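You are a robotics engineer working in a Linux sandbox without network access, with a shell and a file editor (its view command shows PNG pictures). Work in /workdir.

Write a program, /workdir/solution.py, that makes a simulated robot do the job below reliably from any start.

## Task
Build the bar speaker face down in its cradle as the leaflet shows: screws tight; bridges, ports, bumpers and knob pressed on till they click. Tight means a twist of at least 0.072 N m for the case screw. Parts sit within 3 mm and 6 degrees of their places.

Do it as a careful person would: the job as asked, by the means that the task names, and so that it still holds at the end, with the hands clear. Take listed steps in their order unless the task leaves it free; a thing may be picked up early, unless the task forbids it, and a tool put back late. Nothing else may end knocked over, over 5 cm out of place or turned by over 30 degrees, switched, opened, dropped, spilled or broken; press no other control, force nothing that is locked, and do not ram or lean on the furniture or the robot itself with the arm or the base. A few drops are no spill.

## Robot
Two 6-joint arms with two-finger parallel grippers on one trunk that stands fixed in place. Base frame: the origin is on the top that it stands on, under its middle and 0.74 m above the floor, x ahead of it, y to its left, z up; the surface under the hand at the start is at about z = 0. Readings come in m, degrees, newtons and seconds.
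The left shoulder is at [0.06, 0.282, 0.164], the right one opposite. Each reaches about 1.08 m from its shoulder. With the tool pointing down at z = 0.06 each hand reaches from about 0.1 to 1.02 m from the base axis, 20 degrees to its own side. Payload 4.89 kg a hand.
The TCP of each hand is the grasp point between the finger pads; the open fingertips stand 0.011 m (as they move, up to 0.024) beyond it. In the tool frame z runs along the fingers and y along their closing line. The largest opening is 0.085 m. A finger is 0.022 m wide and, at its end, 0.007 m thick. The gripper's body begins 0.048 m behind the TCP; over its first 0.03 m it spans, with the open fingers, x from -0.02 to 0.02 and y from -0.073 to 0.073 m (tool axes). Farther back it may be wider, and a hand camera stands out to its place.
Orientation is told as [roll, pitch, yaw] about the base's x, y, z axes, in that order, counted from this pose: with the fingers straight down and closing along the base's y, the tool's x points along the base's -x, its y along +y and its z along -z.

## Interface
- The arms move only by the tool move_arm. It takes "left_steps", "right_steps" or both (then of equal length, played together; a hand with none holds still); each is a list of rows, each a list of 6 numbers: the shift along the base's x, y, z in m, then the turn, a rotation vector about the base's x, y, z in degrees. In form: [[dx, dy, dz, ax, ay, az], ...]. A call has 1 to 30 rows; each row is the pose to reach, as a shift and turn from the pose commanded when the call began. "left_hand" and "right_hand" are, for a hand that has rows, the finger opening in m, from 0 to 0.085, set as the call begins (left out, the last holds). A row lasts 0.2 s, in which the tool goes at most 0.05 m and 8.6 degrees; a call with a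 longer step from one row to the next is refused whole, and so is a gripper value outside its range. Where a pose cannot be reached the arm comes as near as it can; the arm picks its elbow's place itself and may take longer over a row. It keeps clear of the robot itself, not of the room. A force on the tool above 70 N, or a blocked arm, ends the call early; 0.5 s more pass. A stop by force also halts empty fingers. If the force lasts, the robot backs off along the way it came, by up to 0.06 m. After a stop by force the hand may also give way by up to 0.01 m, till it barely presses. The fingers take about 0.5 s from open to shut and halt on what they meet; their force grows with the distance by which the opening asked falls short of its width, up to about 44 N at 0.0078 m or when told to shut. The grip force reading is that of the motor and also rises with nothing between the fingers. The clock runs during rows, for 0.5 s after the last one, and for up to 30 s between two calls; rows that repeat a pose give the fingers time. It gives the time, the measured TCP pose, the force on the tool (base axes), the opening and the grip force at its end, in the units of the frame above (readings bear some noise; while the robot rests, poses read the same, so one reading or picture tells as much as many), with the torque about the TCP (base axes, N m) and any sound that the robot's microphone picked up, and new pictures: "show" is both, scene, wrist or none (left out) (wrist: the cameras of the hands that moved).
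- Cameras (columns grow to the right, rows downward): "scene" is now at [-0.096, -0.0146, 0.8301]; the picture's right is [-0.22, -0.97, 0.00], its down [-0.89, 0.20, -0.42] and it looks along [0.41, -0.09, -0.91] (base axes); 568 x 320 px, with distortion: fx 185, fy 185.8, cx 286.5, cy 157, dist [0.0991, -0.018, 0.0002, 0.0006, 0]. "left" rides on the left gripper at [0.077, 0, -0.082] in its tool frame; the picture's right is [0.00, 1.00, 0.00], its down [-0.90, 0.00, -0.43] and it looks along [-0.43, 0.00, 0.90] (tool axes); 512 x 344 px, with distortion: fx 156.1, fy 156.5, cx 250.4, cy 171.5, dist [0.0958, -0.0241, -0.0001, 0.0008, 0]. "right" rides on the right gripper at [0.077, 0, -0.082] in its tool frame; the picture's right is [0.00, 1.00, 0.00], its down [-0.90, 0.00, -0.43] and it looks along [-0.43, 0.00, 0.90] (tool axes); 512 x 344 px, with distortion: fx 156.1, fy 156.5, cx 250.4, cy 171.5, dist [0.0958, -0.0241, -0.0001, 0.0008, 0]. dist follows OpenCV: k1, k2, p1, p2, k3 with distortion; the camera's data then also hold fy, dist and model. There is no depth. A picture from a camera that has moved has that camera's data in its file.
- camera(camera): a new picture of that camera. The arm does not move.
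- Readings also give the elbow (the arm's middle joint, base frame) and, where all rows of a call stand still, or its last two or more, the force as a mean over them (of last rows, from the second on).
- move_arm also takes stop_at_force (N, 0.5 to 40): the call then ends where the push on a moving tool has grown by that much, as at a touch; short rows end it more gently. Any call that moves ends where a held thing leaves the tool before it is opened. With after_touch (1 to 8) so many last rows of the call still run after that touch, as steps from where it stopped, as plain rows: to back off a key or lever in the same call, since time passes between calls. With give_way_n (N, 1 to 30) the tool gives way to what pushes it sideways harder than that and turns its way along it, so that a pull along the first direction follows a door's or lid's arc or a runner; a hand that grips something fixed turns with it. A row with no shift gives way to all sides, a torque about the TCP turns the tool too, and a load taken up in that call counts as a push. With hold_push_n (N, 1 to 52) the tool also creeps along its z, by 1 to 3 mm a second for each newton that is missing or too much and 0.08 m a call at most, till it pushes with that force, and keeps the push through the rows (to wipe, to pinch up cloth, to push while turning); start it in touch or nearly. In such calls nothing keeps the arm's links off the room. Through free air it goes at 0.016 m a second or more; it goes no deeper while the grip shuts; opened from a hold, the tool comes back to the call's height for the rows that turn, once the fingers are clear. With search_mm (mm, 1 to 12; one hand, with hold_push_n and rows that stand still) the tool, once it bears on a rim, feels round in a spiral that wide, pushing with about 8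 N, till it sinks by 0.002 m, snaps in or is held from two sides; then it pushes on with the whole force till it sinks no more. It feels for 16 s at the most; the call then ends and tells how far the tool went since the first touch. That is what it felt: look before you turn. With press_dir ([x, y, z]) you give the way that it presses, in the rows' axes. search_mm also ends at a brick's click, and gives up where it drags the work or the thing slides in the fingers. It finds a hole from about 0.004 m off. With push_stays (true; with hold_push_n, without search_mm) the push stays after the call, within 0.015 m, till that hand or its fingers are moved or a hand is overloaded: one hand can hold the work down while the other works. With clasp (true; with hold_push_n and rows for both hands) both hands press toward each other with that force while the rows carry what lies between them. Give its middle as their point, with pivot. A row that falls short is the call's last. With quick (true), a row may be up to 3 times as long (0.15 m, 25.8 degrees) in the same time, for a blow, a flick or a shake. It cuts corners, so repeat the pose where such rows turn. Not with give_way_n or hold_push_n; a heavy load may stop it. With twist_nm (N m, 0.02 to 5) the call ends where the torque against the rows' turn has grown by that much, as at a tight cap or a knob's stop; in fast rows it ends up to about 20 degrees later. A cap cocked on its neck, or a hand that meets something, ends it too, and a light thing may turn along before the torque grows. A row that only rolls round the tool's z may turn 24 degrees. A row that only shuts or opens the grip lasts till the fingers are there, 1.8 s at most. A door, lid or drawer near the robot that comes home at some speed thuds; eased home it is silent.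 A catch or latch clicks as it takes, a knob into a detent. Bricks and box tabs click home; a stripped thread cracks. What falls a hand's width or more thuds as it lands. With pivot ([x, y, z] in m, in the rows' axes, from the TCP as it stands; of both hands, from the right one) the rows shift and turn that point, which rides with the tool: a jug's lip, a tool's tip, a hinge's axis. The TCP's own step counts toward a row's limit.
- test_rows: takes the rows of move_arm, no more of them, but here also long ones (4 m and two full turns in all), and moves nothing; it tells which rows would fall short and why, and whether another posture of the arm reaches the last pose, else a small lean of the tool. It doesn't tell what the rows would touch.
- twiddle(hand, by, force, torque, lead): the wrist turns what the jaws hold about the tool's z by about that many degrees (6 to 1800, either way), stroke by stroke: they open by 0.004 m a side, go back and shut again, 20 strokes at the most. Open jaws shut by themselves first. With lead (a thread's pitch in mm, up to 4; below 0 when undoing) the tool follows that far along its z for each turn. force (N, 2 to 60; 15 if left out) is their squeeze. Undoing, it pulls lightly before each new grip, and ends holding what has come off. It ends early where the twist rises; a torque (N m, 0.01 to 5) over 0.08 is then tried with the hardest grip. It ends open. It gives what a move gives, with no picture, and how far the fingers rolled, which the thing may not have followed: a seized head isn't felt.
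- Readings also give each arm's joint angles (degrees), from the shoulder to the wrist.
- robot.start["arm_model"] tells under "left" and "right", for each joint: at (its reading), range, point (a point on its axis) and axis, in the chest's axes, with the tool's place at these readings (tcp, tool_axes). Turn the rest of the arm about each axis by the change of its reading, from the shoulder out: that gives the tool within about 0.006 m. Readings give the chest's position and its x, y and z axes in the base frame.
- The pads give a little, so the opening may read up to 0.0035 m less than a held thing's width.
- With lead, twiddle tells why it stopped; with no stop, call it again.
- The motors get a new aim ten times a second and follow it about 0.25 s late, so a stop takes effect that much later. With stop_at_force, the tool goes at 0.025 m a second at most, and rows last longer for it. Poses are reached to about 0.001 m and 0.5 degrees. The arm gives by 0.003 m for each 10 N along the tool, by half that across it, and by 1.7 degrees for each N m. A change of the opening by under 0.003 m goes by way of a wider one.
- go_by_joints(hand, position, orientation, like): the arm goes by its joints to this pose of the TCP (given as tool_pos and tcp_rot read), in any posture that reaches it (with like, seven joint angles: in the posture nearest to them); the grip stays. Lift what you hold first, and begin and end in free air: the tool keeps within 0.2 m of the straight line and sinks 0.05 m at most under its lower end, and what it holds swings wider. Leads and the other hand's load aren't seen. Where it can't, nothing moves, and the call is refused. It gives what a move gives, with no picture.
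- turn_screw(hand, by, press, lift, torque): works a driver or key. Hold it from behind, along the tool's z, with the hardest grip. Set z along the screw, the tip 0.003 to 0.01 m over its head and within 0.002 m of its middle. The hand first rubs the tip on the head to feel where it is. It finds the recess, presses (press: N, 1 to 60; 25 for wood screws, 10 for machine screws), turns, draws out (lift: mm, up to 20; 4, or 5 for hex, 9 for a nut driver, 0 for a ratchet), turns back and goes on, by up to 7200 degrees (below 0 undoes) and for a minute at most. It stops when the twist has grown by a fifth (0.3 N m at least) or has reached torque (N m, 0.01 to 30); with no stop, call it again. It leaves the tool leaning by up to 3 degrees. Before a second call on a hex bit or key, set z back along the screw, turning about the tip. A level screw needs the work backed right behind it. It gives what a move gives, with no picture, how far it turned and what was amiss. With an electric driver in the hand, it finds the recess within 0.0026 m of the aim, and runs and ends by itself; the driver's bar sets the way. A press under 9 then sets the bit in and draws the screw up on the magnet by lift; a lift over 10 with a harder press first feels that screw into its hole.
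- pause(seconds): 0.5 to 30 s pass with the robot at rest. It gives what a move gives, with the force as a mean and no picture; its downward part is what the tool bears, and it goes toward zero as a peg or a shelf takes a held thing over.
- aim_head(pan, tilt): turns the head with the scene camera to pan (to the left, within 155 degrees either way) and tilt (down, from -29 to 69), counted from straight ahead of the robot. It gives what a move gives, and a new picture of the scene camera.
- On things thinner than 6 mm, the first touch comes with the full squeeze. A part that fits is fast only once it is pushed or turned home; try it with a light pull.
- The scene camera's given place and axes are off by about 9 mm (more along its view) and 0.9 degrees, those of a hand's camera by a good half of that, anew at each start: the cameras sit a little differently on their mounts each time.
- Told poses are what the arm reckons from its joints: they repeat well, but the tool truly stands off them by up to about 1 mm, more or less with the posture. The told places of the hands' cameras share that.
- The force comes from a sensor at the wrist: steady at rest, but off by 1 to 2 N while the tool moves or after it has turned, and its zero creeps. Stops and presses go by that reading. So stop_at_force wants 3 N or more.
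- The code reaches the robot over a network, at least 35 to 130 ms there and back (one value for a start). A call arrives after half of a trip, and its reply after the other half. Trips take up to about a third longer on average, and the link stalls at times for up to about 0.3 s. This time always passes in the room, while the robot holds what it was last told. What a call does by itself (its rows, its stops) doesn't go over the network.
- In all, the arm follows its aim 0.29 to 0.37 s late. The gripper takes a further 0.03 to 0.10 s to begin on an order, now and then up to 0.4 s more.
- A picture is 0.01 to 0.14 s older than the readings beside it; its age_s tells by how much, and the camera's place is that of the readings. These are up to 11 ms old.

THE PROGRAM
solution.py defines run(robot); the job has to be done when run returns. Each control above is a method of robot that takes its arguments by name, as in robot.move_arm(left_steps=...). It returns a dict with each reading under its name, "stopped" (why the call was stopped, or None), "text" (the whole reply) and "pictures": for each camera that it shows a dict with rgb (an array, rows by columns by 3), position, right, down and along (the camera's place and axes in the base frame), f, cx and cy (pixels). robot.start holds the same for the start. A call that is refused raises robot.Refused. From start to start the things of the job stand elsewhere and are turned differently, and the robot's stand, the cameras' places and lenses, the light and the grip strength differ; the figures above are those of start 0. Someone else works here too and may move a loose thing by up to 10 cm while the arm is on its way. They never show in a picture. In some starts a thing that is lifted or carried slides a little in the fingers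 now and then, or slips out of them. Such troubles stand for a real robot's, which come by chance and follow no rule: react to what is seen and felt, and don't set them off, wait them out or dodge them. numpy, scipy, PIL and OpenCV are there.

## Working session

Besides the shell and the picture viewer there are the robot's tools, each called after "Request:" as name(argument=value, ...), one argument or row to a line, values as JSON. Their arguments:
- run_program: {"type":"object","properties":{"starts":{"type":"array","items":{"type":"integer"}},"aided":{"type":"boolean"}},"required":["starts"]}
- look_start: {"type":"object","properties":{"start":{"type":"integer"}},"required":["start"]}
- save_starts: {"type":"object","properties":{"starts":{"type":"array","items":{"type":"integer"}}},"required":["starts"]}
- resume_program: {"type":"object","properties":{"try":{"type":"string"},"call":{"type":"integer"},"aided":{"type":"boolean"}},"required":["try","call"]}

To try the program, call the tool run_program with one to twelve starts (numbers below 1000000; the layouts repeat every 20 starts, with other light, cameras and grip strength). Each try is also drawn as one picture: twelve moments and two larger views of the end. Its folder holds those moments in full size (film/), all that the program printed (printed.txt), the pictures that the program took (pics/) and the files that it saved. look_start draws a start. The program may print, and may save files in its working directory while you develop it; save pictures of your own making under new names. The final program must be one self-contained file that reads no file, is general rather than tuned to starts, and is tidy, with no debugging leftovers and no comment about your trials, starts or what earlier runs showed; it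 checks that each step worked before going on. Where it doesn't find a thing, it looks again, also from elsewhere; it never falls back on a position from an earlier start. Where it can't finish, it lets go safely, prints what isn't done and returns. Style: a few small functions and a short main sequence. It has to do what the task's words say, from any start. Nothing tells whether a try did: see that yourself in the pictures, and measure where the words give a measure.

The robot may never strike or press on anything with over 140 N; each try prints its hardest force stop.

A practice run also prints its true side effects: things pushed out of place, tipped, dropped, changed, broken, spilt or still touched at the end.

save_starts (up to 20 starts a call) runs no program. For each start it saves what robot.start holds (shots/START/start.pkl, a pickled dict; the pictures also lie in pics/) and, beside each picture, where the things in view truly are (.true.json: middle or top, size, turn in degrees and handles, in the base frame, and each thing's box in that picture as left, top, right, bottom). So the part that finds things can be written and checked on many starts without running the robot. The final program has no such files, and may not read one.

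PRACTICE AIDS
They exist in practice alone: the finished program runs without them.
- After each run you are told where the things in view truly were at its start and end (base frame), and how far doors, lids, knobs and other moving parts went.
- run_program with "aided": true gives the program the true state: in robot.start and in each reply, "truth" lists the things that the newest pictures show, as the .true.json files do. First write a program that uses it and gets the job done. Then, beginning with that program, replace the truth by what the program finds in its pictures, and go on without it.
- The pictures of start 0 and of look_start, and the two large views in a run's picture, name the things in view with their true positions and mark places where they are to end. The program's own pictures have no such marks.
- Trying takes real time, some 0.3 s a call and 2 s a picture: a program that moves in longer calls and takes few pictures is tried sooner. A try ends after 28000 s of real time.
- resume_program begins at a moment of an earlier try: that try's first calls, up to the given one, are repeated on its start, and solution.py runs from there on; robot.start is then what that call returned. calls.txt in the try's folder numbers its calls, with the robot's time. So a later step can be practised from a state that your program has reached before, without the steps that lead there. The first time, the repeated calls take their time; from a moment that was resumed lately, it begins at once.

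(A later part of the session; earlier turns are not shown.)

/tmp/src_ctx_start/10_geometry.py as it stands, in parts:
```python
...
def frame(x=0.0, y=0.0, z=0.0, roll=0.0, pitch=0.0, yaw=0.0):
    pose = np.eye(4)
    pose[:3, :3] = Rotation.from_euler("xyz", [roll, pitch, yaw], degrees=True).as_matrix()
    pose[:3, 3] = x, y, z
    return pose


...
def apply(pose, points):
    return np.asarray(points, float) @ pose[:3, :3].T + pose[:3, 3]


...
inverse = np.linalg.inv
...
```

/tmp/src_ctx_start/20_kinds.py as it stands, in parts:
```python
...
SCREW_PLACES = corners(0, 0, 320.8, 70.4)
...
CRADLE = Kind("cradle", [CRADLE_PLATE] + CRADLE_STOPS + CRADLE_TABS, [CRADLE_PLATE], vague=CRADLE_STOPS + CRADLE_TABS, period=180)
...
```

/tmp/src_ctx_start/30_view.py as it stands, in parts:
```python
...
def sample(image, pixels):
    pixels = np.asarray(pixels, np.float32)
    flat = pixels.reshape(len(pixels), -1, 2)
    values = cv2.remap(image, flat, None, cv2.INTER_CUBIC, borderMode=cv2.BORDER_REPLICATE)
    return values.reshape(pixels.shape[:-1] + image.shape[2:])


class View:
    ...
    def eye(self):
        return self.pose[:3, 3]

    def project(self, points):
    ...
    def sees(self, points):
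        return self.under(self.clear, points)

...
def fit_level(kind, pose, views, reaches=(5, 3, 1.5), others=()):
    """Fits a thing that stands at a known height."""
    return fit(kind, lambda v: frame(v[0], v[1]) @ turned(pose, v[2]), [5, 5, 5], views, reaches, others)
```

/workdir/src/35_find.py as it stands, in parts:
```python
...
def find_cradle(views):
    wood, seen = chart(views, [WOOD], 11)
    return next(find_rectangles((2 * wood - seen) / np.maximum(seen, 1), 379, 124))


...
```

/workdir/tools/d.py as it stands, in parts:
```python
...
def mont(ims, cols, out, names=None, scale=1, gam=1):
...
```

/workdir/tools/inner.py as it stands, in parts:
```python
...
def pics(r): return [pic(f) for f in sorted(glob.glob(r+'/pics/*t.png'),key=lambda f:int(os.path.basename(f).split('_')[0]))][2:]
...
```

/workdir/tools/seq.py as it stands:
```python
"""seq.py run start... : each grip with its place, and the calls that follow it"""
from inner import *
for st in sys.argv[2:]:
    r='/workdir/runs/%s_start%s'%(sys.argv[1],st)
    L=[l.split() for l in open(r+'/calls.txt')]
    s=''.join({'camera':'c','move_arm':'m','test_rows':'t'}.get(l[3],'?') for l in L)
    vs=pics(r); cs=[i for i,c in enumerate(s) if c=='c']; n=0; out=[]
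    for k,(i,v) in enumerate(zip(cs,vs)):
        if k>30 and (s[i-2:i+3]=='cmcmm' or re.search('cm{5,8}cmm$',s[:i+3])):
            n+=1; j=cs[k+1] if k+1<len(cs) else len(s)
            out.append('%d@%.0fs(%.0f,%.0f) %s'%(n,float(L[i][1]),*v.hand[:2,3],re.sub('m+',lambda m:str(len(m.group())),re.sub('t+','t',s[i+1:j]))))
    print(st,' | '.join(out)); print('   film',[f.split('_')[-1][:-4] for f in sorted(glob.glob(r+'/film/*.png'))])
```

```bash
cd /workdir/tools; python seq.py 056 290 291 292 293 294 295 296 297 298 299 2>&1 | grep -v film | cut -c1-1000; python picks.py 056; cat ends.py; python ends.py 056; ls ../runs/056_start290; ls
```

```text
290 1@167s(416,18) 4t10t2 | 2@200s(223,529) 4t5t2 | 3@234s(424,133) 4t10t3t1 | 4@290s(211,285) 4t10t3t1 | 5@332s(570,362) 4t10t2 | 6@365s(129,79) 4t10t2 | 7@400s(469,352) 4t10t1 | 8@436s(423,319) 4t10t1 | 9@472s(535,523) 4t10t2 | 10@506s(442,228) 4t10t3t1 | 11@549s(407,-285) 4t10t1 | 12@583s(340,-205) 4t1 | 13@745s(137,3) 4t1 | 14@883s(208,-304) 4t1 | 15@1043s(130,-261) 4t1 | 16@1196s(278,308) 4t1 | 17@1320s(71,241) 4t5t2 | 18@1350s(423,230) 4t1 | 19@1383s(336,256) 4t1 | 20@1413s(322,473) 4t1 | 21@1445s(366,354) 4t1
291 1@213s(446,11) 4t10t2 | 2@257s(459,278) 4t10t2 | 3@301s(519,445) 4t10t3t1 | 4@348s(108,189) 4t10t3t1 | 5@392s(245,414) 4t5t2 | 6@414s(423,202) 4t2t1 | 7@473s(424,201) 4t5t5t2 | 8@513s(423,202) 4t10t2 | 9@545s(550,293) 4t10t1 | 10@608s(43,241) 4t6t2 | 11@637s(418,199) 4t10t1 | 12@730s(313,285) 4t10t2 | 13@766s(339,388) 4t10t3t1 | 14@812s(314,-283) 4t10t1 | 15@849s(297,-179) 4t1 | 16@995s(415,-192) 4t1 | 17@1148s(253,-199) 4t1 | 18@1295s(88,-78) 4t1 | 19@1455s(275,267) 4t1 | 20@1487s(251,560) 4t5t2 | 21@1511s(424,226) 4t1 | 22@1543s(437,418) 4t1 | 23@1588s(212,263) 4t1 | 24@1632s(168,550) 4t5t2 | 25@1660s(423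,226) 4t1
292 1@157s(420,129) 4t10t2 | 2@205s(190,356) 4t5t2 | 3@240s(424,229) 4t10t2 | 4@357s(60,184) 4t10t3t1 | 5@400s(667,504) 4t10t2 | 6@433s(266,446) 4t5t2 | 7@454s(424,230) 4t10t2 | 8@487s(596,399) 4t6t2 | 9@513s(424,229) 4t10t1 | 10@544s(464,454) 4t10t1 | 11@579s(299,586) 4t11t2 | 12@615s(186,583) 4t5t2 | 13@639s(425,230) 4t12t3t1 | 14@685s(398,-166) 4t10t1 | 15@716s(200,-239) 4t1 | 16@863s(222,-345) 4t1 | 17@1023s(244,-87) 4t1 | 18@1168s(153,-101) 4t1 | 19@1321s(501,369) 4t1 | 20@1398s(317,227) 4t5t3 | 21@1467s(423,254) 4t1 | 22@1497s(434,643) 4t1 | 23@1528s(382,342) 4t1 | 24@1567s(350,535) 4t1 | 25@1602s(679,379) 4t6t2 | 26@1630s(424,229) 4t1
293 1@164s(442,-28) 4t10t2 | 2@207s(383,228) 4t10t2 | 3@240s(236,480) 4t5t2 | 4@275s(380,227) 4t10t2 | 5@308s(278,225) 4t10t3t1 | 6@350s(128,276) 4t10t2 | 7@382s(456,249) 4t10t3t1 | 8@423s(639,358) 4t10t1 | 9@456s(401,332) 4t10t2 | 10@490s(414,445) 4t10t3t1 | 11@532s(433,-326) 4t10t1 | 12@564s(389,-246) 4t1 | 13@769s(351,-531) 4t1 | 14@927s(219,-516) 4t1 | 15@1069s(226,-337) 4t1 | 16@1234s(579,224) 4t5t2 | 17@1258s(405,226) 4t1 | 18@1288s(547,297) 4t1 | 19@1322s(67,86) 4t1 | 20@1353s(256,370) 4t5t2 | 21@1375s(404,227) 4t1 | 22@1510s(654,241) 4t5t2 | 23@1533s(405,227) 4t1
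294 1@166s(424,155) 4t10t2 | 2@200s(123,595) 4t5t2 | 3@235s(425,228) 4t10t2 | 4@276s(154,171) 4t10t2 | 5@307s(252,396) 4t5t2 | 6@328s(426,229) 4t10t2 | 7@360s(201,490) 4t5t2 | 8@384s(426,228) 4t10t2 | 9@418s(563,399) 4t5t2 | 10@442s(426,228) 4t10t1 | 11@475s(346,382) 4t10t1 | 12@506s(410,564) 4t10t2 | 13@539s(275,520) 4t5t2 | 14@561s(427,229) 4t10t3t1 | 15@604s(395,-194) 4t10t1 | 16@636s(362,-384) 4t1 | 17@786s(196,5) 4t1 | 18@942s(141,-157) 4t1 | 19@1148s(90,-248) 4t5t2 | 20@1178s(400,-231) 4t1 | 21@1341s(512,623) 4t1 | 22@1372s(455,408) 4t1 | 23@1404s(164,313) 4t5t2 | 24@1430s(426,230) 4t1 | 25@1458s(442,463) 4t1 | 26@1491s(340,668) 4t1
295 1@164s(446,1) 4t10t3t1 | 2@219s(221,337) 4t10t3t1 | 3@273s(258,236) 4t10t2 | 4@306s(501,452) 4t10t2 | 5@338s(140,252) 4t5t2 | 6@368s(423,132) 4t10t2 | 7@400s(476,234) 4t10t1 | 8@430s(174,75) 4t10t1 | 9@460s(390,446) 4t10t2 | 10@496s(332,274) 4t10t3t1 | 11@538s(366,-321) 4t10t1 | 12@570s(376,-398) 4t1 | 13@747s(154,-154) 4t1 | 14@901s(187,-156) 4t1 | 15@1055s(181,-317) 4t1 | 16@1226s(426,357) 4t1 | 17@1256s(356,379) 4t1 | 18@1288s(388,216) 4t1 | 19@1318s(299,443) 4t5t2 | 20@1340s(398,229) 4t1 | 21@1371s(200,478) 4t5t2 | 22@1397s(399,228) 4t1
296 1@164s(443,9) 4t10t2 | 2@212s(249,520) 4t2t2 | 3@336s(258,568) 4t5t2 | 4@368s(423,228) 4t10t2 | 5@486s(-6,164) 4t10t3t1 | 6@532s(232,318) 4t10t3t1 | 7@572s(285,440) 4t5t2 | 8@594s(422,229) 4t10t2 | 9@625s(497,338) 4t10t1 | 10@656s(610,323) 4t10t1 | 11@689s(91,128) 4t10t2 | 12@723s(431,432) 4t11t3t1 | 13@770s(395,-274) 4t10t1 | 14@802s(389,-513) 4t1 | 15@950s(134,-113) 4t1 | 16@1125s(201,-466) 4t1 | 17@1267s(153,-253) 4t1 | 18@1472s(204,526) 4t5t2 | 19@1498s(423,229) 4t1 | 20@1526s(355,293) 4t1 | 21@1556s(220,412) 4t5t2 | 22@1584s(422,228) 4t1 | 23@1638s(-16,244) 4t6t2 | 24@1672s(422,227) 4t1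 | 25@1702s(428,526) 4t1
297 1@160s(445,33) 4t10t2 | 2@246s(90,99) 4t10t2 | 3@356s(248,423) 4t5t2 | 4@393s(426,178) 4t2t1 | 5@455s(407,142) 4t10t2 | 6@487s(419,345) 4t10t2 | 7@518s(389,266) 4t10t2 | 8@551s(508,274) 4t10t1 | 9@585s(544,401) 4t10t1 | 10@619s(344,436) 4t10t2 | 11@650s(139,293) 4t5t2 | 12@677s(426,227) 4t12t3t1 | 13@722s(393,-276) 4t10t1 | 14@754s(378,-186) 4t1 | 15@892s(225,-453) 4t1 | 16@1034s(168,-61) 4t1 | 17@1252s(18,-215) 4t1 | 18@1397s(174,141) 4t1 | 19@1427s(634,263) 4t6t2 | 20@1454s(426,226) 4t1 | 21@1486s(209,552) 4t5t2 | 22@1512s(426,230) 4t1 | 23@1541s(267,443) 4t5t2 | 24@1563s(426,226) 4t1 | 25@1593s(473,453) 4t1
298 1@168s(437,-83) 4t10t2 | 2@239s(109,237) 4t2t1 | 3@332s(141,187) 4t10t2 | 4@436s(96,148) 4t10t2 | 5@469s(227,414) 4t5t2 | 6@495s(426,59) 4t10t2 | 7@526s(152,16) 4t10t2 | 8@558s(316,223) 4t12t1 | 9@592s(568,251) 4t10t1 | 10@626s(414,264) 4t12t2 | 11@678s(392,389) 4t5t5t2 | 12@729s(403,228) 4t10t3t1 | 13@771s(363,-375) 4t10t1 | 14@804s(193,-566) 4t1 | 15@965s(146,-87) 4t1 | 16@1162s(192,-275) 4t1 | 17@1349s(90,-255) 4t1 | 18@1502s(294,301) 4t1 | 19@1532s(478,221) 4t1 | 20@1566s(177,268) 4t5t2 | 21@1595s(402,228) 4t1 | 22@1626s(654,242) 4t1 | 23@1658s(426,153) 4t1
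299 1@159s(429,66) 4t2t2 | 2@192s(409,42) 4t10t2 | 3@234s(426,549) 4t10t2 | 4@266s(239,376) 4t5t2 | 5@301s(425,182) 4t2t2 | 6@347s(281,-23) 4t5t2 | 7@378s(426,181) 4t10t2 | 8@410s(201,490) 4t2t2 | 9@467s(426,183) 4t2t1 | 10@523s(426,183) 4t10t2 | 11@553s(125,115) 4t10t2 | 12@583s(579,360) 4t10t1 | 13@612s(532,425) 4t10t1 | 14@682s(158,268) 4t11t3t1 | 15@727s(409,294) 4t12t3t1 | 16@775s(365,-296) 4t10t1 | 17@809s(360,-227) 4t1 | 18@968s(460,-434) 4t1 | 19@1129s(197,-151) 4t1 | 20@1341s(74,-262) 4t1 | 21@1491s(294,493) 4t5t2 | 22@1513s(425,230) 4t1 | 23@1562s(19,259) 4t6t2 | 24@1596s(424,229) 4t1 | 25@1627s(505,284) 4t1 | 26@1656s(291,440) 4t5t2 | 27@1677s(426,230) 4t1 | 28@1707s(416,437) 4t1
290 P1 2 3 4 5 6 7 8 9 10 11 12h 13h 14h 15h 16h[25L] 17 18h 19h 20h 21h
291 P1 2 3 4 5 6[8L] 7 8 9[4L] 10 11[9L] 12 13 14 15h 16h 17h 18h 19h 20 21h 22h 23h 24 25h
292 P1[4L] 2 3[18L] 4 5 6 7 8 9 10 11 12 13 14 15h 16h 17h 18h 19h[8L] 20[8L] 21h 22h 23h 24h 25 26h
293 P1 2 3 4 5 6 7 8 9 10 11 12h 13h 14h 15h 16 17h 18h 19h 20 21h[23L] 22 23h
294 P1 2 3 4 5 6 7 8 9 10 11 12 13 14 15 16h 17h 18h[8L] 19 20h 21h 22h 23 24h 25h 26h
295 P1 2 3 4 5 6 7 8 9 10 11 12h 13h 14h 15h 16h 17h 18h 19 20h 21 22h
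296 P1[4L] 2[10L].[12L] 3 4[18L] 5 6 7 8 9 10 11 12 13 14h 15h 16h 17h 18 19h 20h 21 22h[4L] 23 24h 25h
297 P1[8L] 2[23L] 3 4[8L] 5 6 7 8 9 10 11 12 13 14h 15h 16h[9L] 17h 18h 19 20h 21 22h 23 24h 25h
298 P1[4L] 2[12L] 3[7L] 4 5 6 7 8 9 10 11 12 13 14h 15h 16h 17h 18h 19h 20 21h 22h 23h
299 P1[4L] 2 3 4 5[8L] 6 7 8[8L] 9[8L] 10 11 12 13[3L] 14 15 16 17h 18h 19h[13L] 20h 21 22h[5L] 23 24h 25h 26 27h 28h
from d import *
ims=[];lab=[]
for r in sorted(glob.glob('/workdir/runs/%s_start*'%sys.argv[1])):
    im=cv2.imread(sorted(glob.glob(r+'/film/*.png'))[-1])[...,::-1]; h,w=im.shape[:2]
    ims.append(cv2.resize(im[int(.08*h):int(.9*h),int(.2*w):int(.92*w)],(420,270),interpolation=cv2.INTER_AREA)); lab.append(r[-3:])
mont(ims,3,'ends',lab)
calls.txt
film
film.png
pics
printed.txt
solution.py
chk.py
cl.sh
cov.py
cov2.py
cov3.py
cv.py
d.py
dd.py
dr.py
ed.py
ef.py
ends.py
ev.sh
ev2.sh
fb.py
hs.py
idn.py
inner.py
last.sh
lg.sh
li.py
log.sh
ls.sh
mont.py
p.py
picks.py
r258.py
rp.py
seq.py
sh.py
sl.py
st.py
st2.py
st3.py
sv.py
t.py
t1.py
t10.py
t11.py
t12.py
t13.py
t14.py
t15.py
t16.py
t17.py
t18.py
t19.py
t2.py
t20.py
t21.py
t22.py
t23.py
t24.py
t25.py
t26.py
t27.py
t28.py
t29.py
t3.py
t30.py
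t31.py
t32.py
t4.py
t5.py
t6.py
t7.py
t8.py
t9.py
tr.py
tt.py
```

View /workdir/v/ends.png

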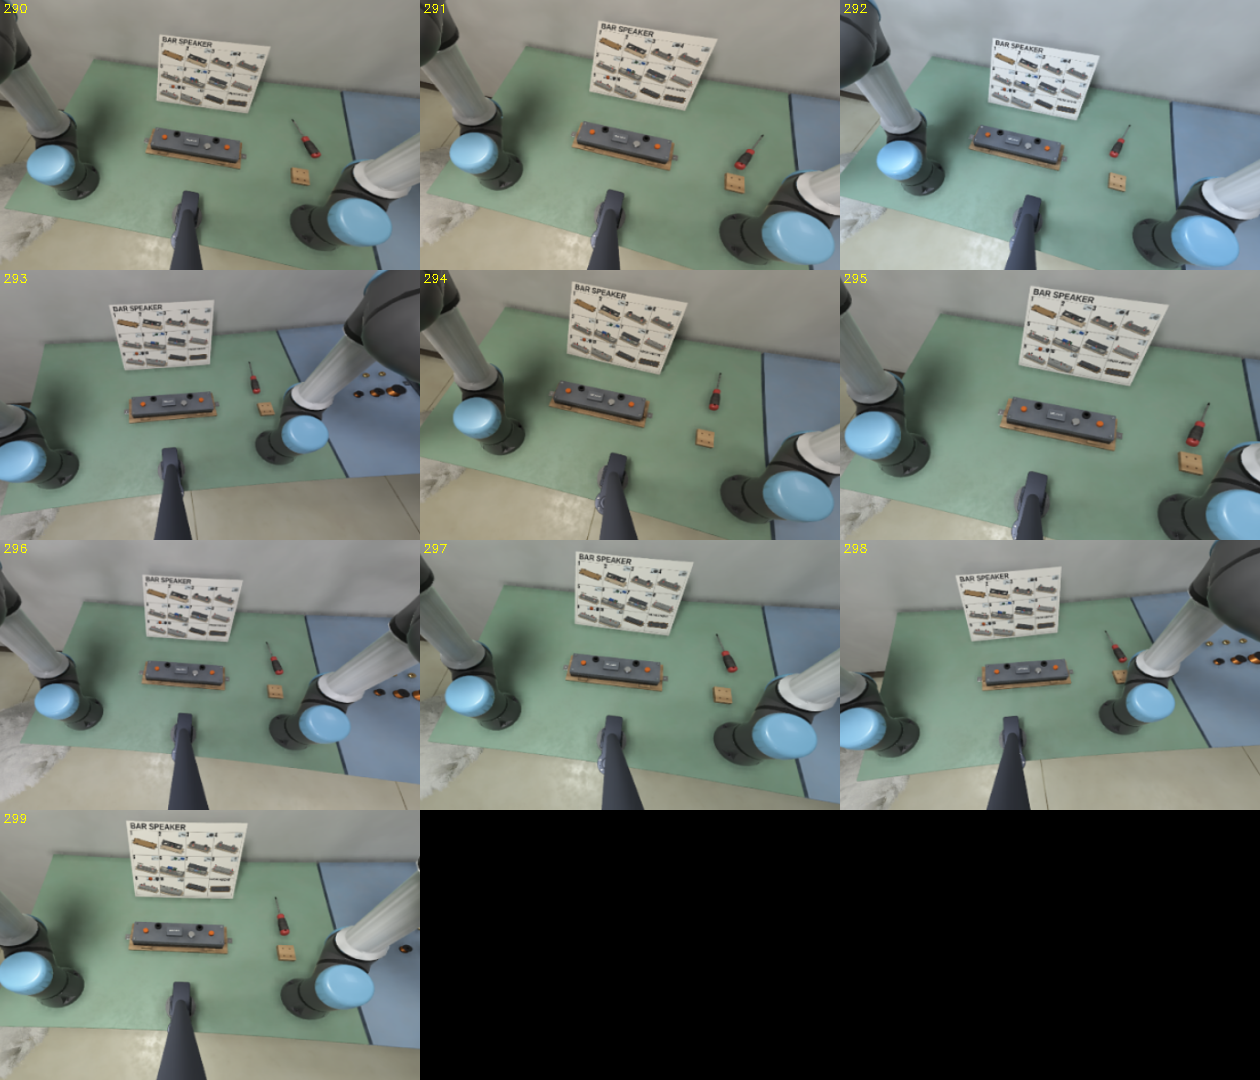

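View /workdir/v/a.png

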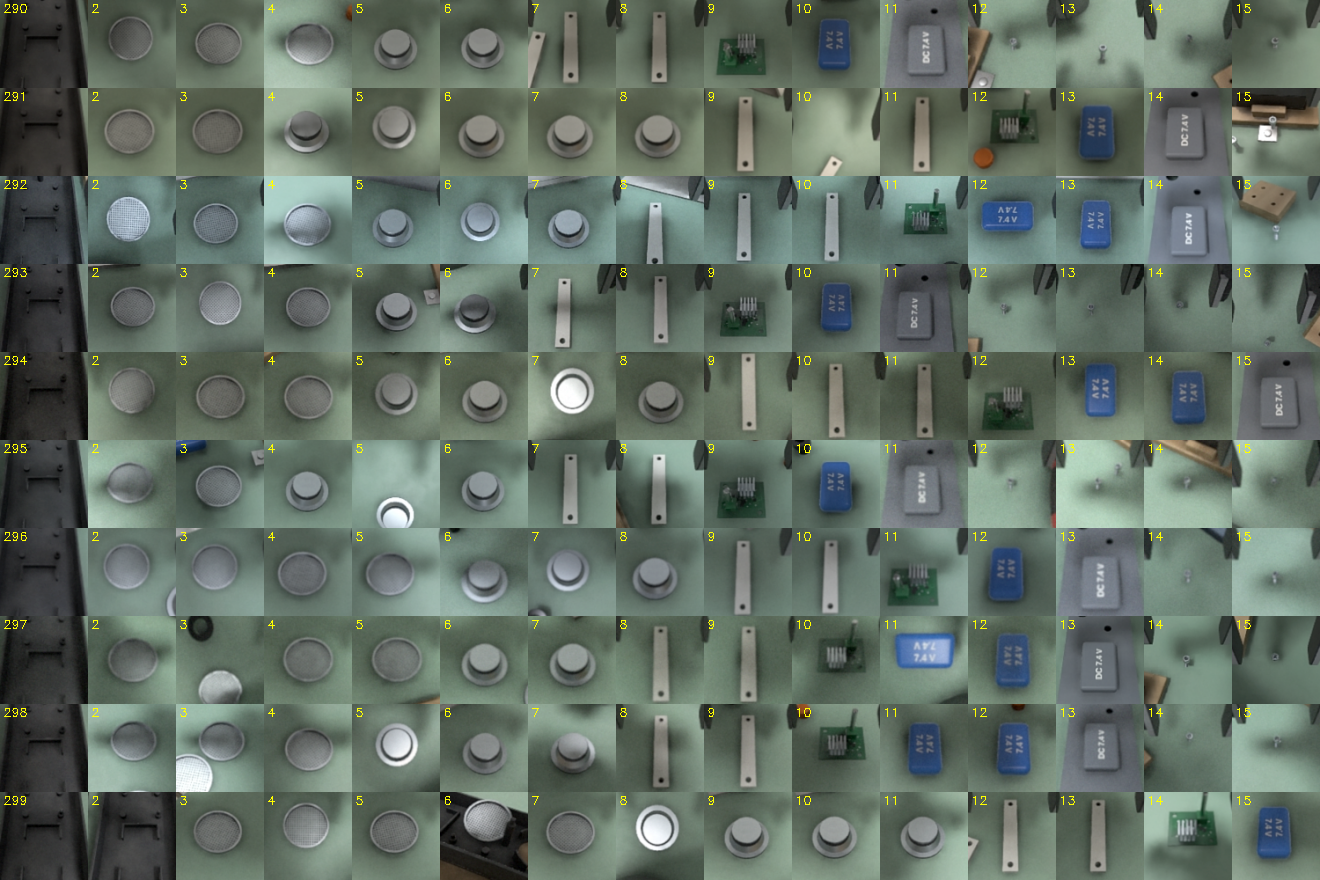

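View /workdir/v/b.png

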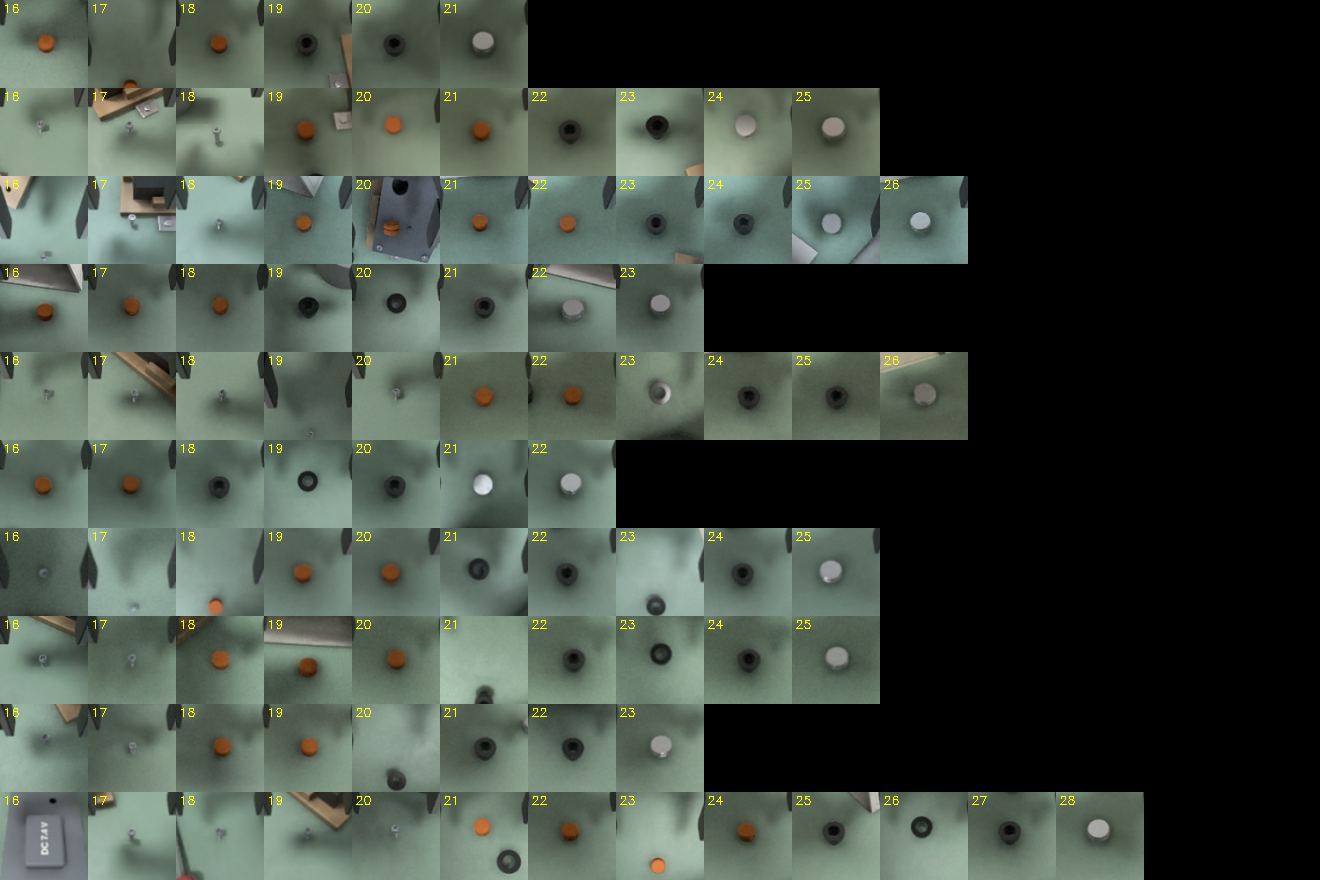

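```bash
cd /workdir/tools; cat inner.py; cat chk.py; cat seq.py; sed -n 1,12p ../runs/056_start299/calls.txt
```

```text
"""inner.py run : the open housing as the last picture before the shell shows it"""
from d import *
import json
def pic(f):
    j=json.load(open(f[:-4]+'.json')); j['rgb']=cv2.imread(f)[...,::-1]
    j.setdefault('f',j.get('fx'))
    P=np.eye(4); P[:3,:3]=np.array([j['right'],j['down'],j['along']]).T; P[:3,3]=np.array(j['position'])*1000
    v=View(j,CAMERA,P@inverse(CAMERA),85); v.name=os.path.basename(f)[:-4]; return v
def pics(r): return [pic(f) for f in sorted(glob.glob(r+'/pics/*t.png'),key=lambda f:int(os.path.basename(f).split('_')[0]))][2:]
if __name__=='__main__':
  ims=[];lab=[]
  for r in sorted(glob.glob('/workdir/runs/%s_start*'%sys.argv[1])):
    vs=pics(r); c=fit_level(CRADLE,find_cradle(vs[:1]),vs[:3],(12,8,5,3)).pose; c=frame(*c[:2,3],yaw=-90)
    g=np.stack(np.meshgrid(np.arange(-200,200,0.66),np.arange(75,-75,-0.66),[33.]),-1)[:,:,0]
    seat=apply(c,[(x,y,33) for x in range(-55,-4,5) for y in range(-14,15,4)])
    sc=[np.mean(v.under(v.colours,seat)==BLUE)*v.eye[2]/np.linalg.norm(v.eye-seat.mean(0))**2 for v in vs]; v=vs[int(np.argmax(sc))]
    ims.append(sample(v.rgb,v.project(apply(c,g)))); lab.append(r.split('start')[-1]+' '+v.name)
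  print(lab); mont(ims,2,'a',lab,gam=0.8)
"""chk.py run : last true pose of each built part against its seat (aided runs)"""
from d import *
for r in sorted(sum((glob.glob('/workdir/runs/%s_start*'%a) for a in sys.argv[1:]),[])):
    last={}; H=None
    fs=sorted(glob.glob(r+'/state_*.pk'),key=lambda f:int(f.split('_')[-1][:-3])); built=dict(pickle.load(open(fs[-1],'rb'))['built'])
    for f in sorted(glob.glob(r+'/v*.pkl')):
        T=pickle.load(open(f,'rb'))['truth']
        for t in T:
            if t['name']=='front housing': H=frame(*np.array(t['centre'][:2])*1000,12,yaw=t['yaw'])
        for i,s in enumerate(STEPS[1:]):
            if H is None: break
            c=apply(H,(*s.place,s.z+23.4*(s.host is SHELL)+s.kind.points[:,2].max()/2))
            for t in T:
                if 'centre' in t and t['name'].split()[-1]==s.kind.name.split()[-1] and np.linalg.norm(np.array(t['centre'])*1000-c)<12:
                    last[i]=(s.kind.name,np.array(t['centre'])*1000-c+(0,0,4.6*(s.kind is SCREW)),t['tilt'],wrap(t['yaw']-angles(H)[2],s.kind.period) if s.kind.period else 0)
    bad=[(n,e.round(1),t,y) for n,e,t,y in last.values() if np.linalg.norm(e)>2.2 or t>2 or abs(y)>2]
    print(r.split('/')[-1],'unseen:',[s.kind.name for i,s in enumerate(STEPS[1:]) if i not in last],'off:',bad)
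"""seq.py run start... : each grip with its place, and the calls that follow it"""
from inner import *
for st in sys.argv[2:]:
    r='/workdir/runs/%s_start%s'%(sys.argv[1],st)
    L=[l.split() for l in open(r+'/calls.txt')]
    s=''.join({'camera':'c','move_arm':'m','test_rows':'t'}.get(l[3],'?') for l in L)
    vs=pics(r); cs=[i for i,c in enumerate(s) if c=='c']; n=0; out=[]
    for k,(i,v) in enumerate(zip(cs,vs)):
        if k>30 and (s[i-2:i+3]=='cmcmm' or re.search('cm{5,8}cmm$',s[:i+3])):
            n+=1; j=cs[k+1] if k+1<len(cs) else len(s)
            out.append('%d@%.0fs(%.0f,%.0f) %s'%(n,float(L[i][1]),*v.hand[:2,3],re.sub('m+',lambda m:str(len(m.group())),re.sub('t+','t',s[i+1:j]))))
    print(st,' | '.join(out)); print('   film',[f.split('_')[-1][:-4] for f in sorted(glob.glob(r+'/film/*.png'))])
1 1.5 s move_arm
2 4.2 s move_arm
3 8.7 s move_arm
4 9.6 s move_arm
5 12.2 s move_arm
6 16.8 s move_arm
7 21.6 s move_arm
8 21.6 s test_rows
9 24.9 s move_arm
10 24.9 s camera
11 25.2 s test_rows
12 27.5 s move_arm
```

```bash
cd /workdir/tools; python inner.py 056; cp ../v/a.png ../v/inner56.png; cat > scr.py <<'EOF'
"""scr.py run : the four screw heads as the closest pictures after the screws show them"""
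from inner import *
ims=[];lab=[]
for r in sorted(glob.glob('/workdir/runs/%s_start*'%sys.argv[1])):
    vs=pics(r); c=fit_level(CRADLE,find_cradle(vs[:1]),vs[:3],(12,8,5,3)).pose; c=frame(*c[:2,3],yaw=-90)
    g=np.stack(np.meshgrid(np.arange(-190,190,0.6),np.arange(58,-58,-0.6),[58.]),-1)[:,:,0]
    v=vs[-1]
    ims.append(sample(v.rgb,v.project(apply(c,g)))); lab.append(r[-3:])
mont(ims,2,'screws56',lab,gam=0.8)
EOF
python scr.py 056
```

```text
['290 013_right', '291 013_right', '292 013_right', '293 013_right', '294 013_right', '295 013_right', '296 013_right', '297 013_right', '298 013_right', '299 013_right']
```

View /workdir/v/inner56.png

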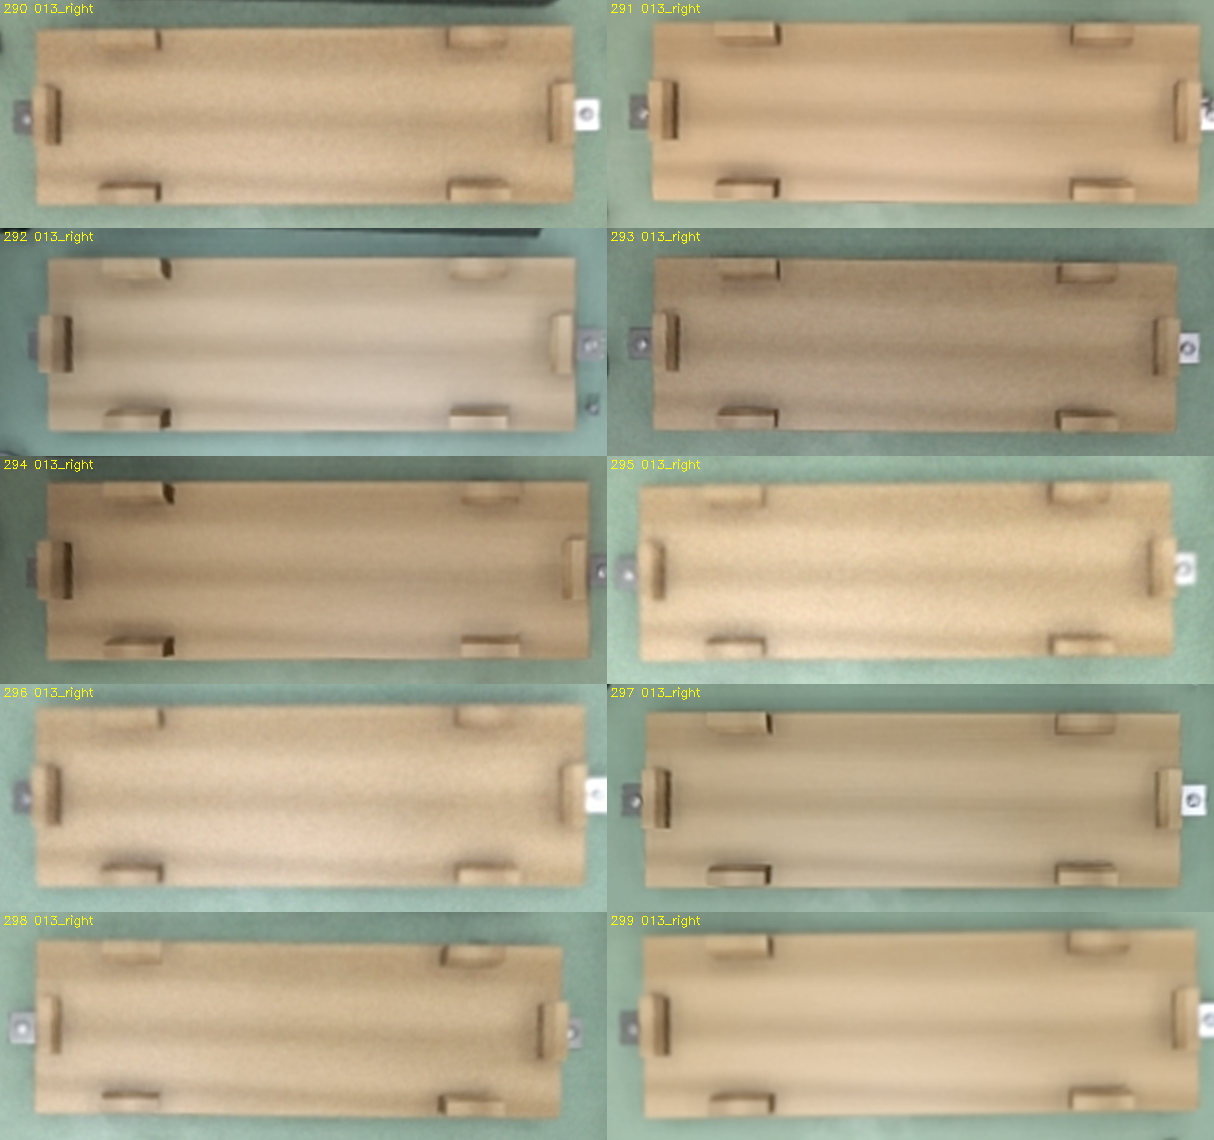

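View /workdir/v/screws56.png

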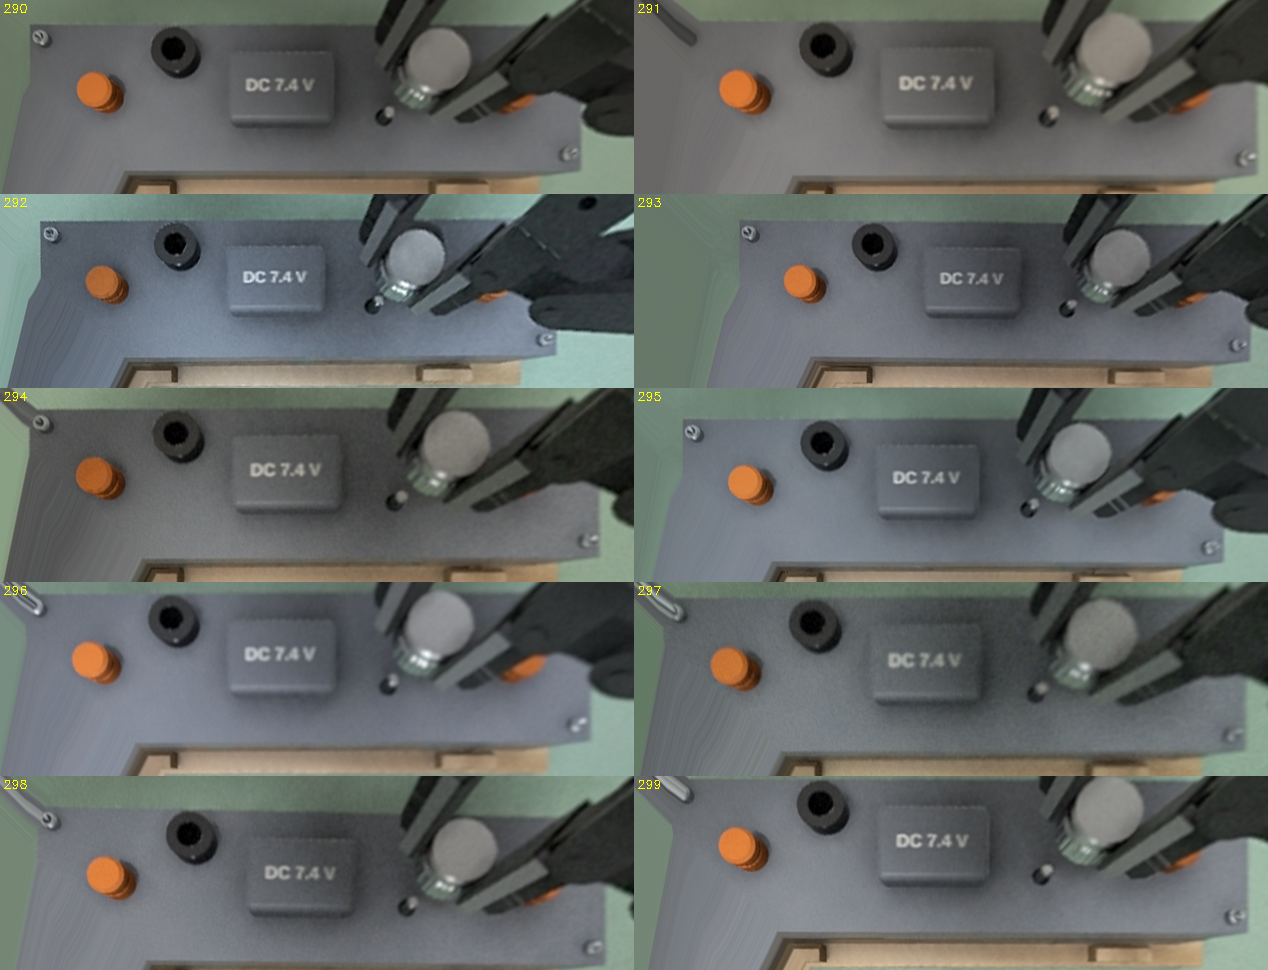

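View /workdir/runs/056_start298/film.png

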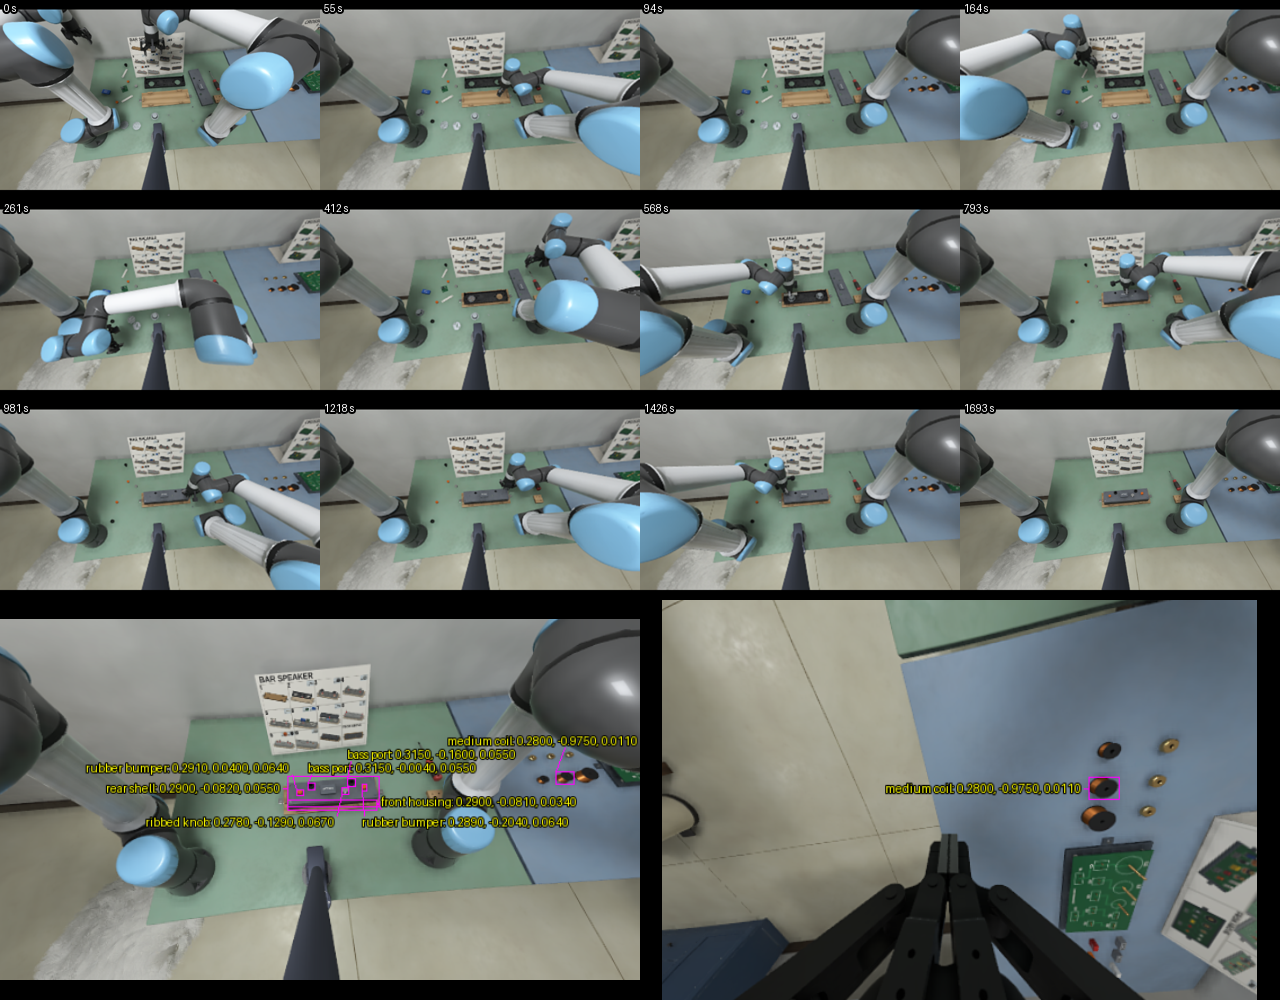

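```bash
cd /workdir/tools; cat > scr.py <<'EOF'
from inner import *
SH={290:11,291:14,292:14,293:11,294:15,295:11,296:13,297:13,298:13,299:16}
BO={290:9,291:12,292:11,293:9,294:12,295:9,296:11,297:10,298:10,299:14}
BU={290:16,291:19,292:19,293:16,294:21,295:16,296:18,297:18,298:18,299:21}
A=[];LA=[];B=[];LB=[]
def seen(v,p):
    u=v.project(p); h,w=v.rgb.shape[:2]
    ok=(apply(inverse(v.pose),p)[:,2]>0.35*np.linalg.norm(p-v.eye,axis=1))&(u[:,0]>4)&(u[:,0]<w-4)&(u[:,1]>4)&(u[:,1]<h-4)
    return np.mean(ok&v.sees(p))
for r in sorted(glob.glob('/workdir/runs/056_start*')):
    st=int(r[-3:]); vs=pics(r); c=fit_level(CRADLE,find_cradle(vs[:1]),vs[:3],(12,8,5,3)).pose; c=frame(*c[:2,3],yaw=-90)
    s=''.join({'camera':'c','move_arm':'m','test_rows':'t'}.get(l.split()[3],'?') for l in open(r+'/calls.txt'))
    cs=[i for i,x in enumerate(s) if x=='c']
    P=[k for k,i in enumerate(cs) if k>30 and (s[i-2:i+3]=='cmcmm' or re.search('cm{5,8}cmm$',s[:i+3]))]
    g=np.stack(np.meshgrid(np.arange(-190,190,0.6),np.arange(58,-58,-0.6),[45.]),-1)[:,:,0]
    pts=apply(c,g[::20,::20].reshape(-1,3))
    k=max(range(P[BO[st]-1]-1,P[SH[st]-1]+1),key=lambda k:seen(vs[k],pts)*vs[k].eye[2]/np.linalg.norm(vs[k].eye-pts.mean(0))*(1+0.4*(k>P[BO[st]-1])))
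    A.append(sample(vs[k].rgb,vs[k].project(apply(c,g)))); LA.append('%d %s'%(st,vs[k].name))
    for x,y in SCREW_PLACES:
        q=np.stack(np.meshgrid(x+np.arange(-20,20,0.27),y+np.arange(20,-20,-0.27),[60.]),-1)[:,:,0]
        pp=apply(c,q[50:100:10,50:100:10].reshape(-1,3))
        v=max(vs[P[BU[st]-1]-1:],key=lambda v:seen(v,pp)**4*v.eye[2]/np.linalg.norm(v.eye-pp.mean(0))**2)
        B.append(sample(v.rgb,v.project(apply(c,q)))); LB.append(str(st))
mont(A,2,'inner56b',LA,gam=0.7); mont(B,8,'screws56b',LB,gam=0.8)
EOF
python scr.py
```

```text
(no output)
```

View /workdir/v/inner56b.png

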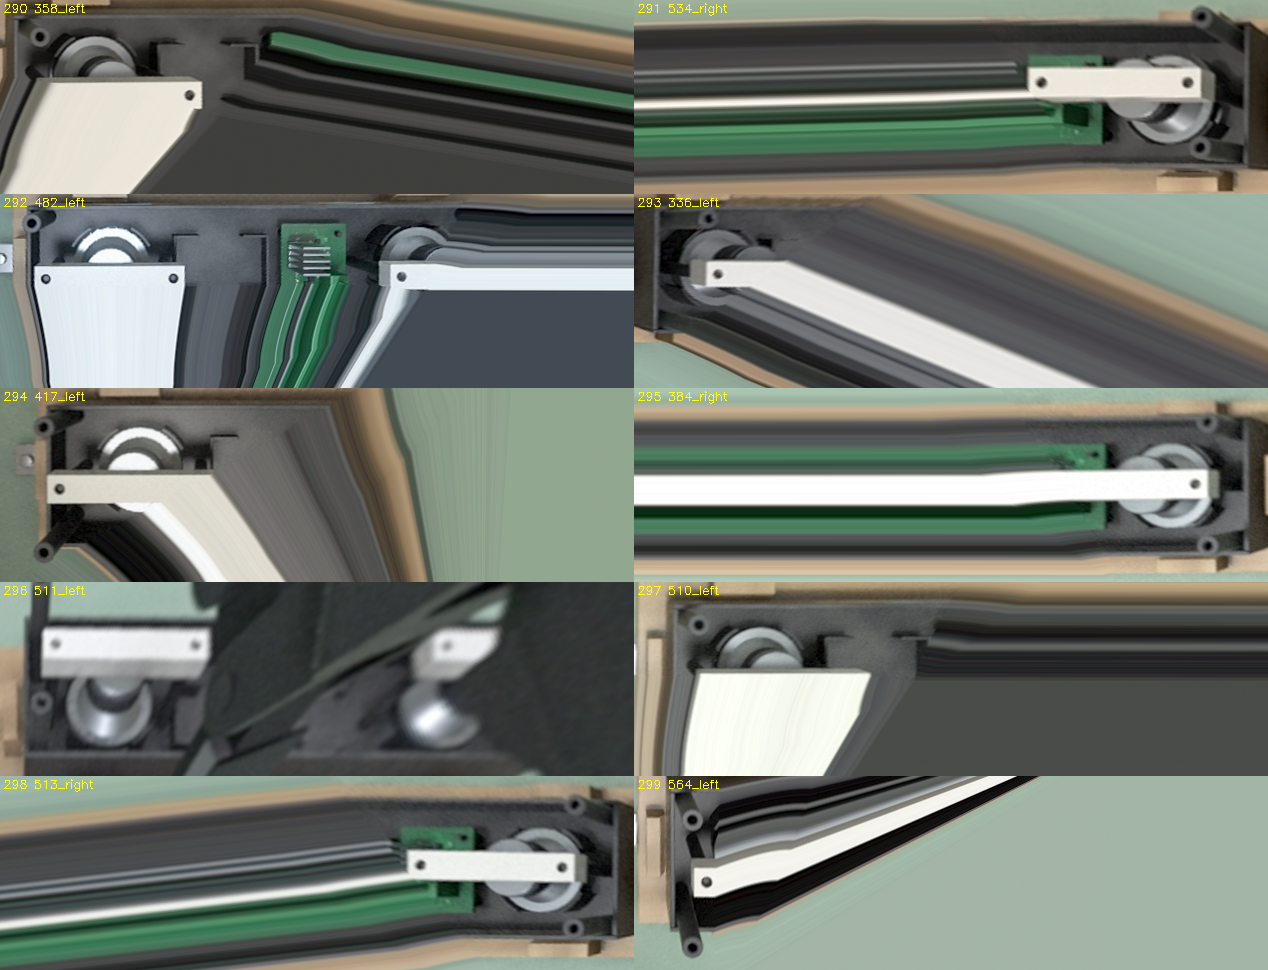

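View /workdir/v/screws56b.png

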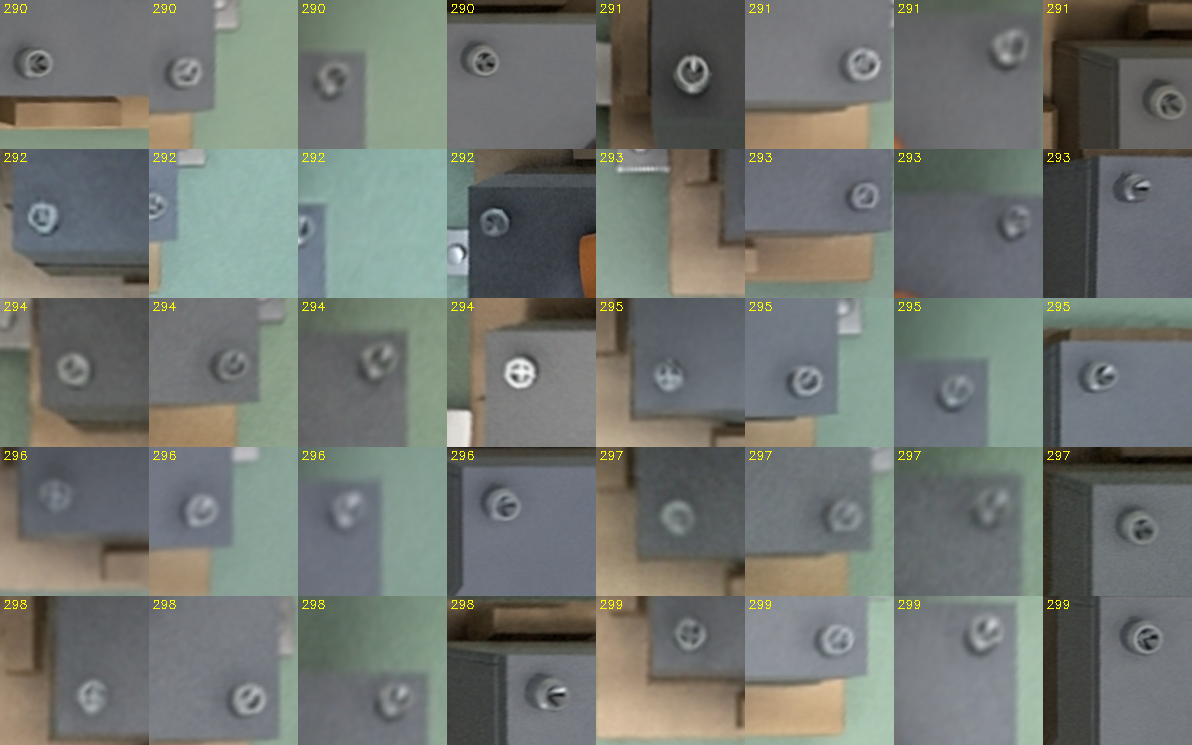

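```bash
cd /workdir; md5sum solution.py dev/final_v3.py runs/056_start290/solution.py; ls runs | grep -E "start28[0-9]$"
```

```text
dbdd4d38da23d76f3703aa083a9f4953  solution.py
dbdd4d38da23d76f3703aa083a9f4953  dev/final_v3.py
dbdd4d38da23d76f3703aa083a9f4953  runs/056_start290/solution.py
```

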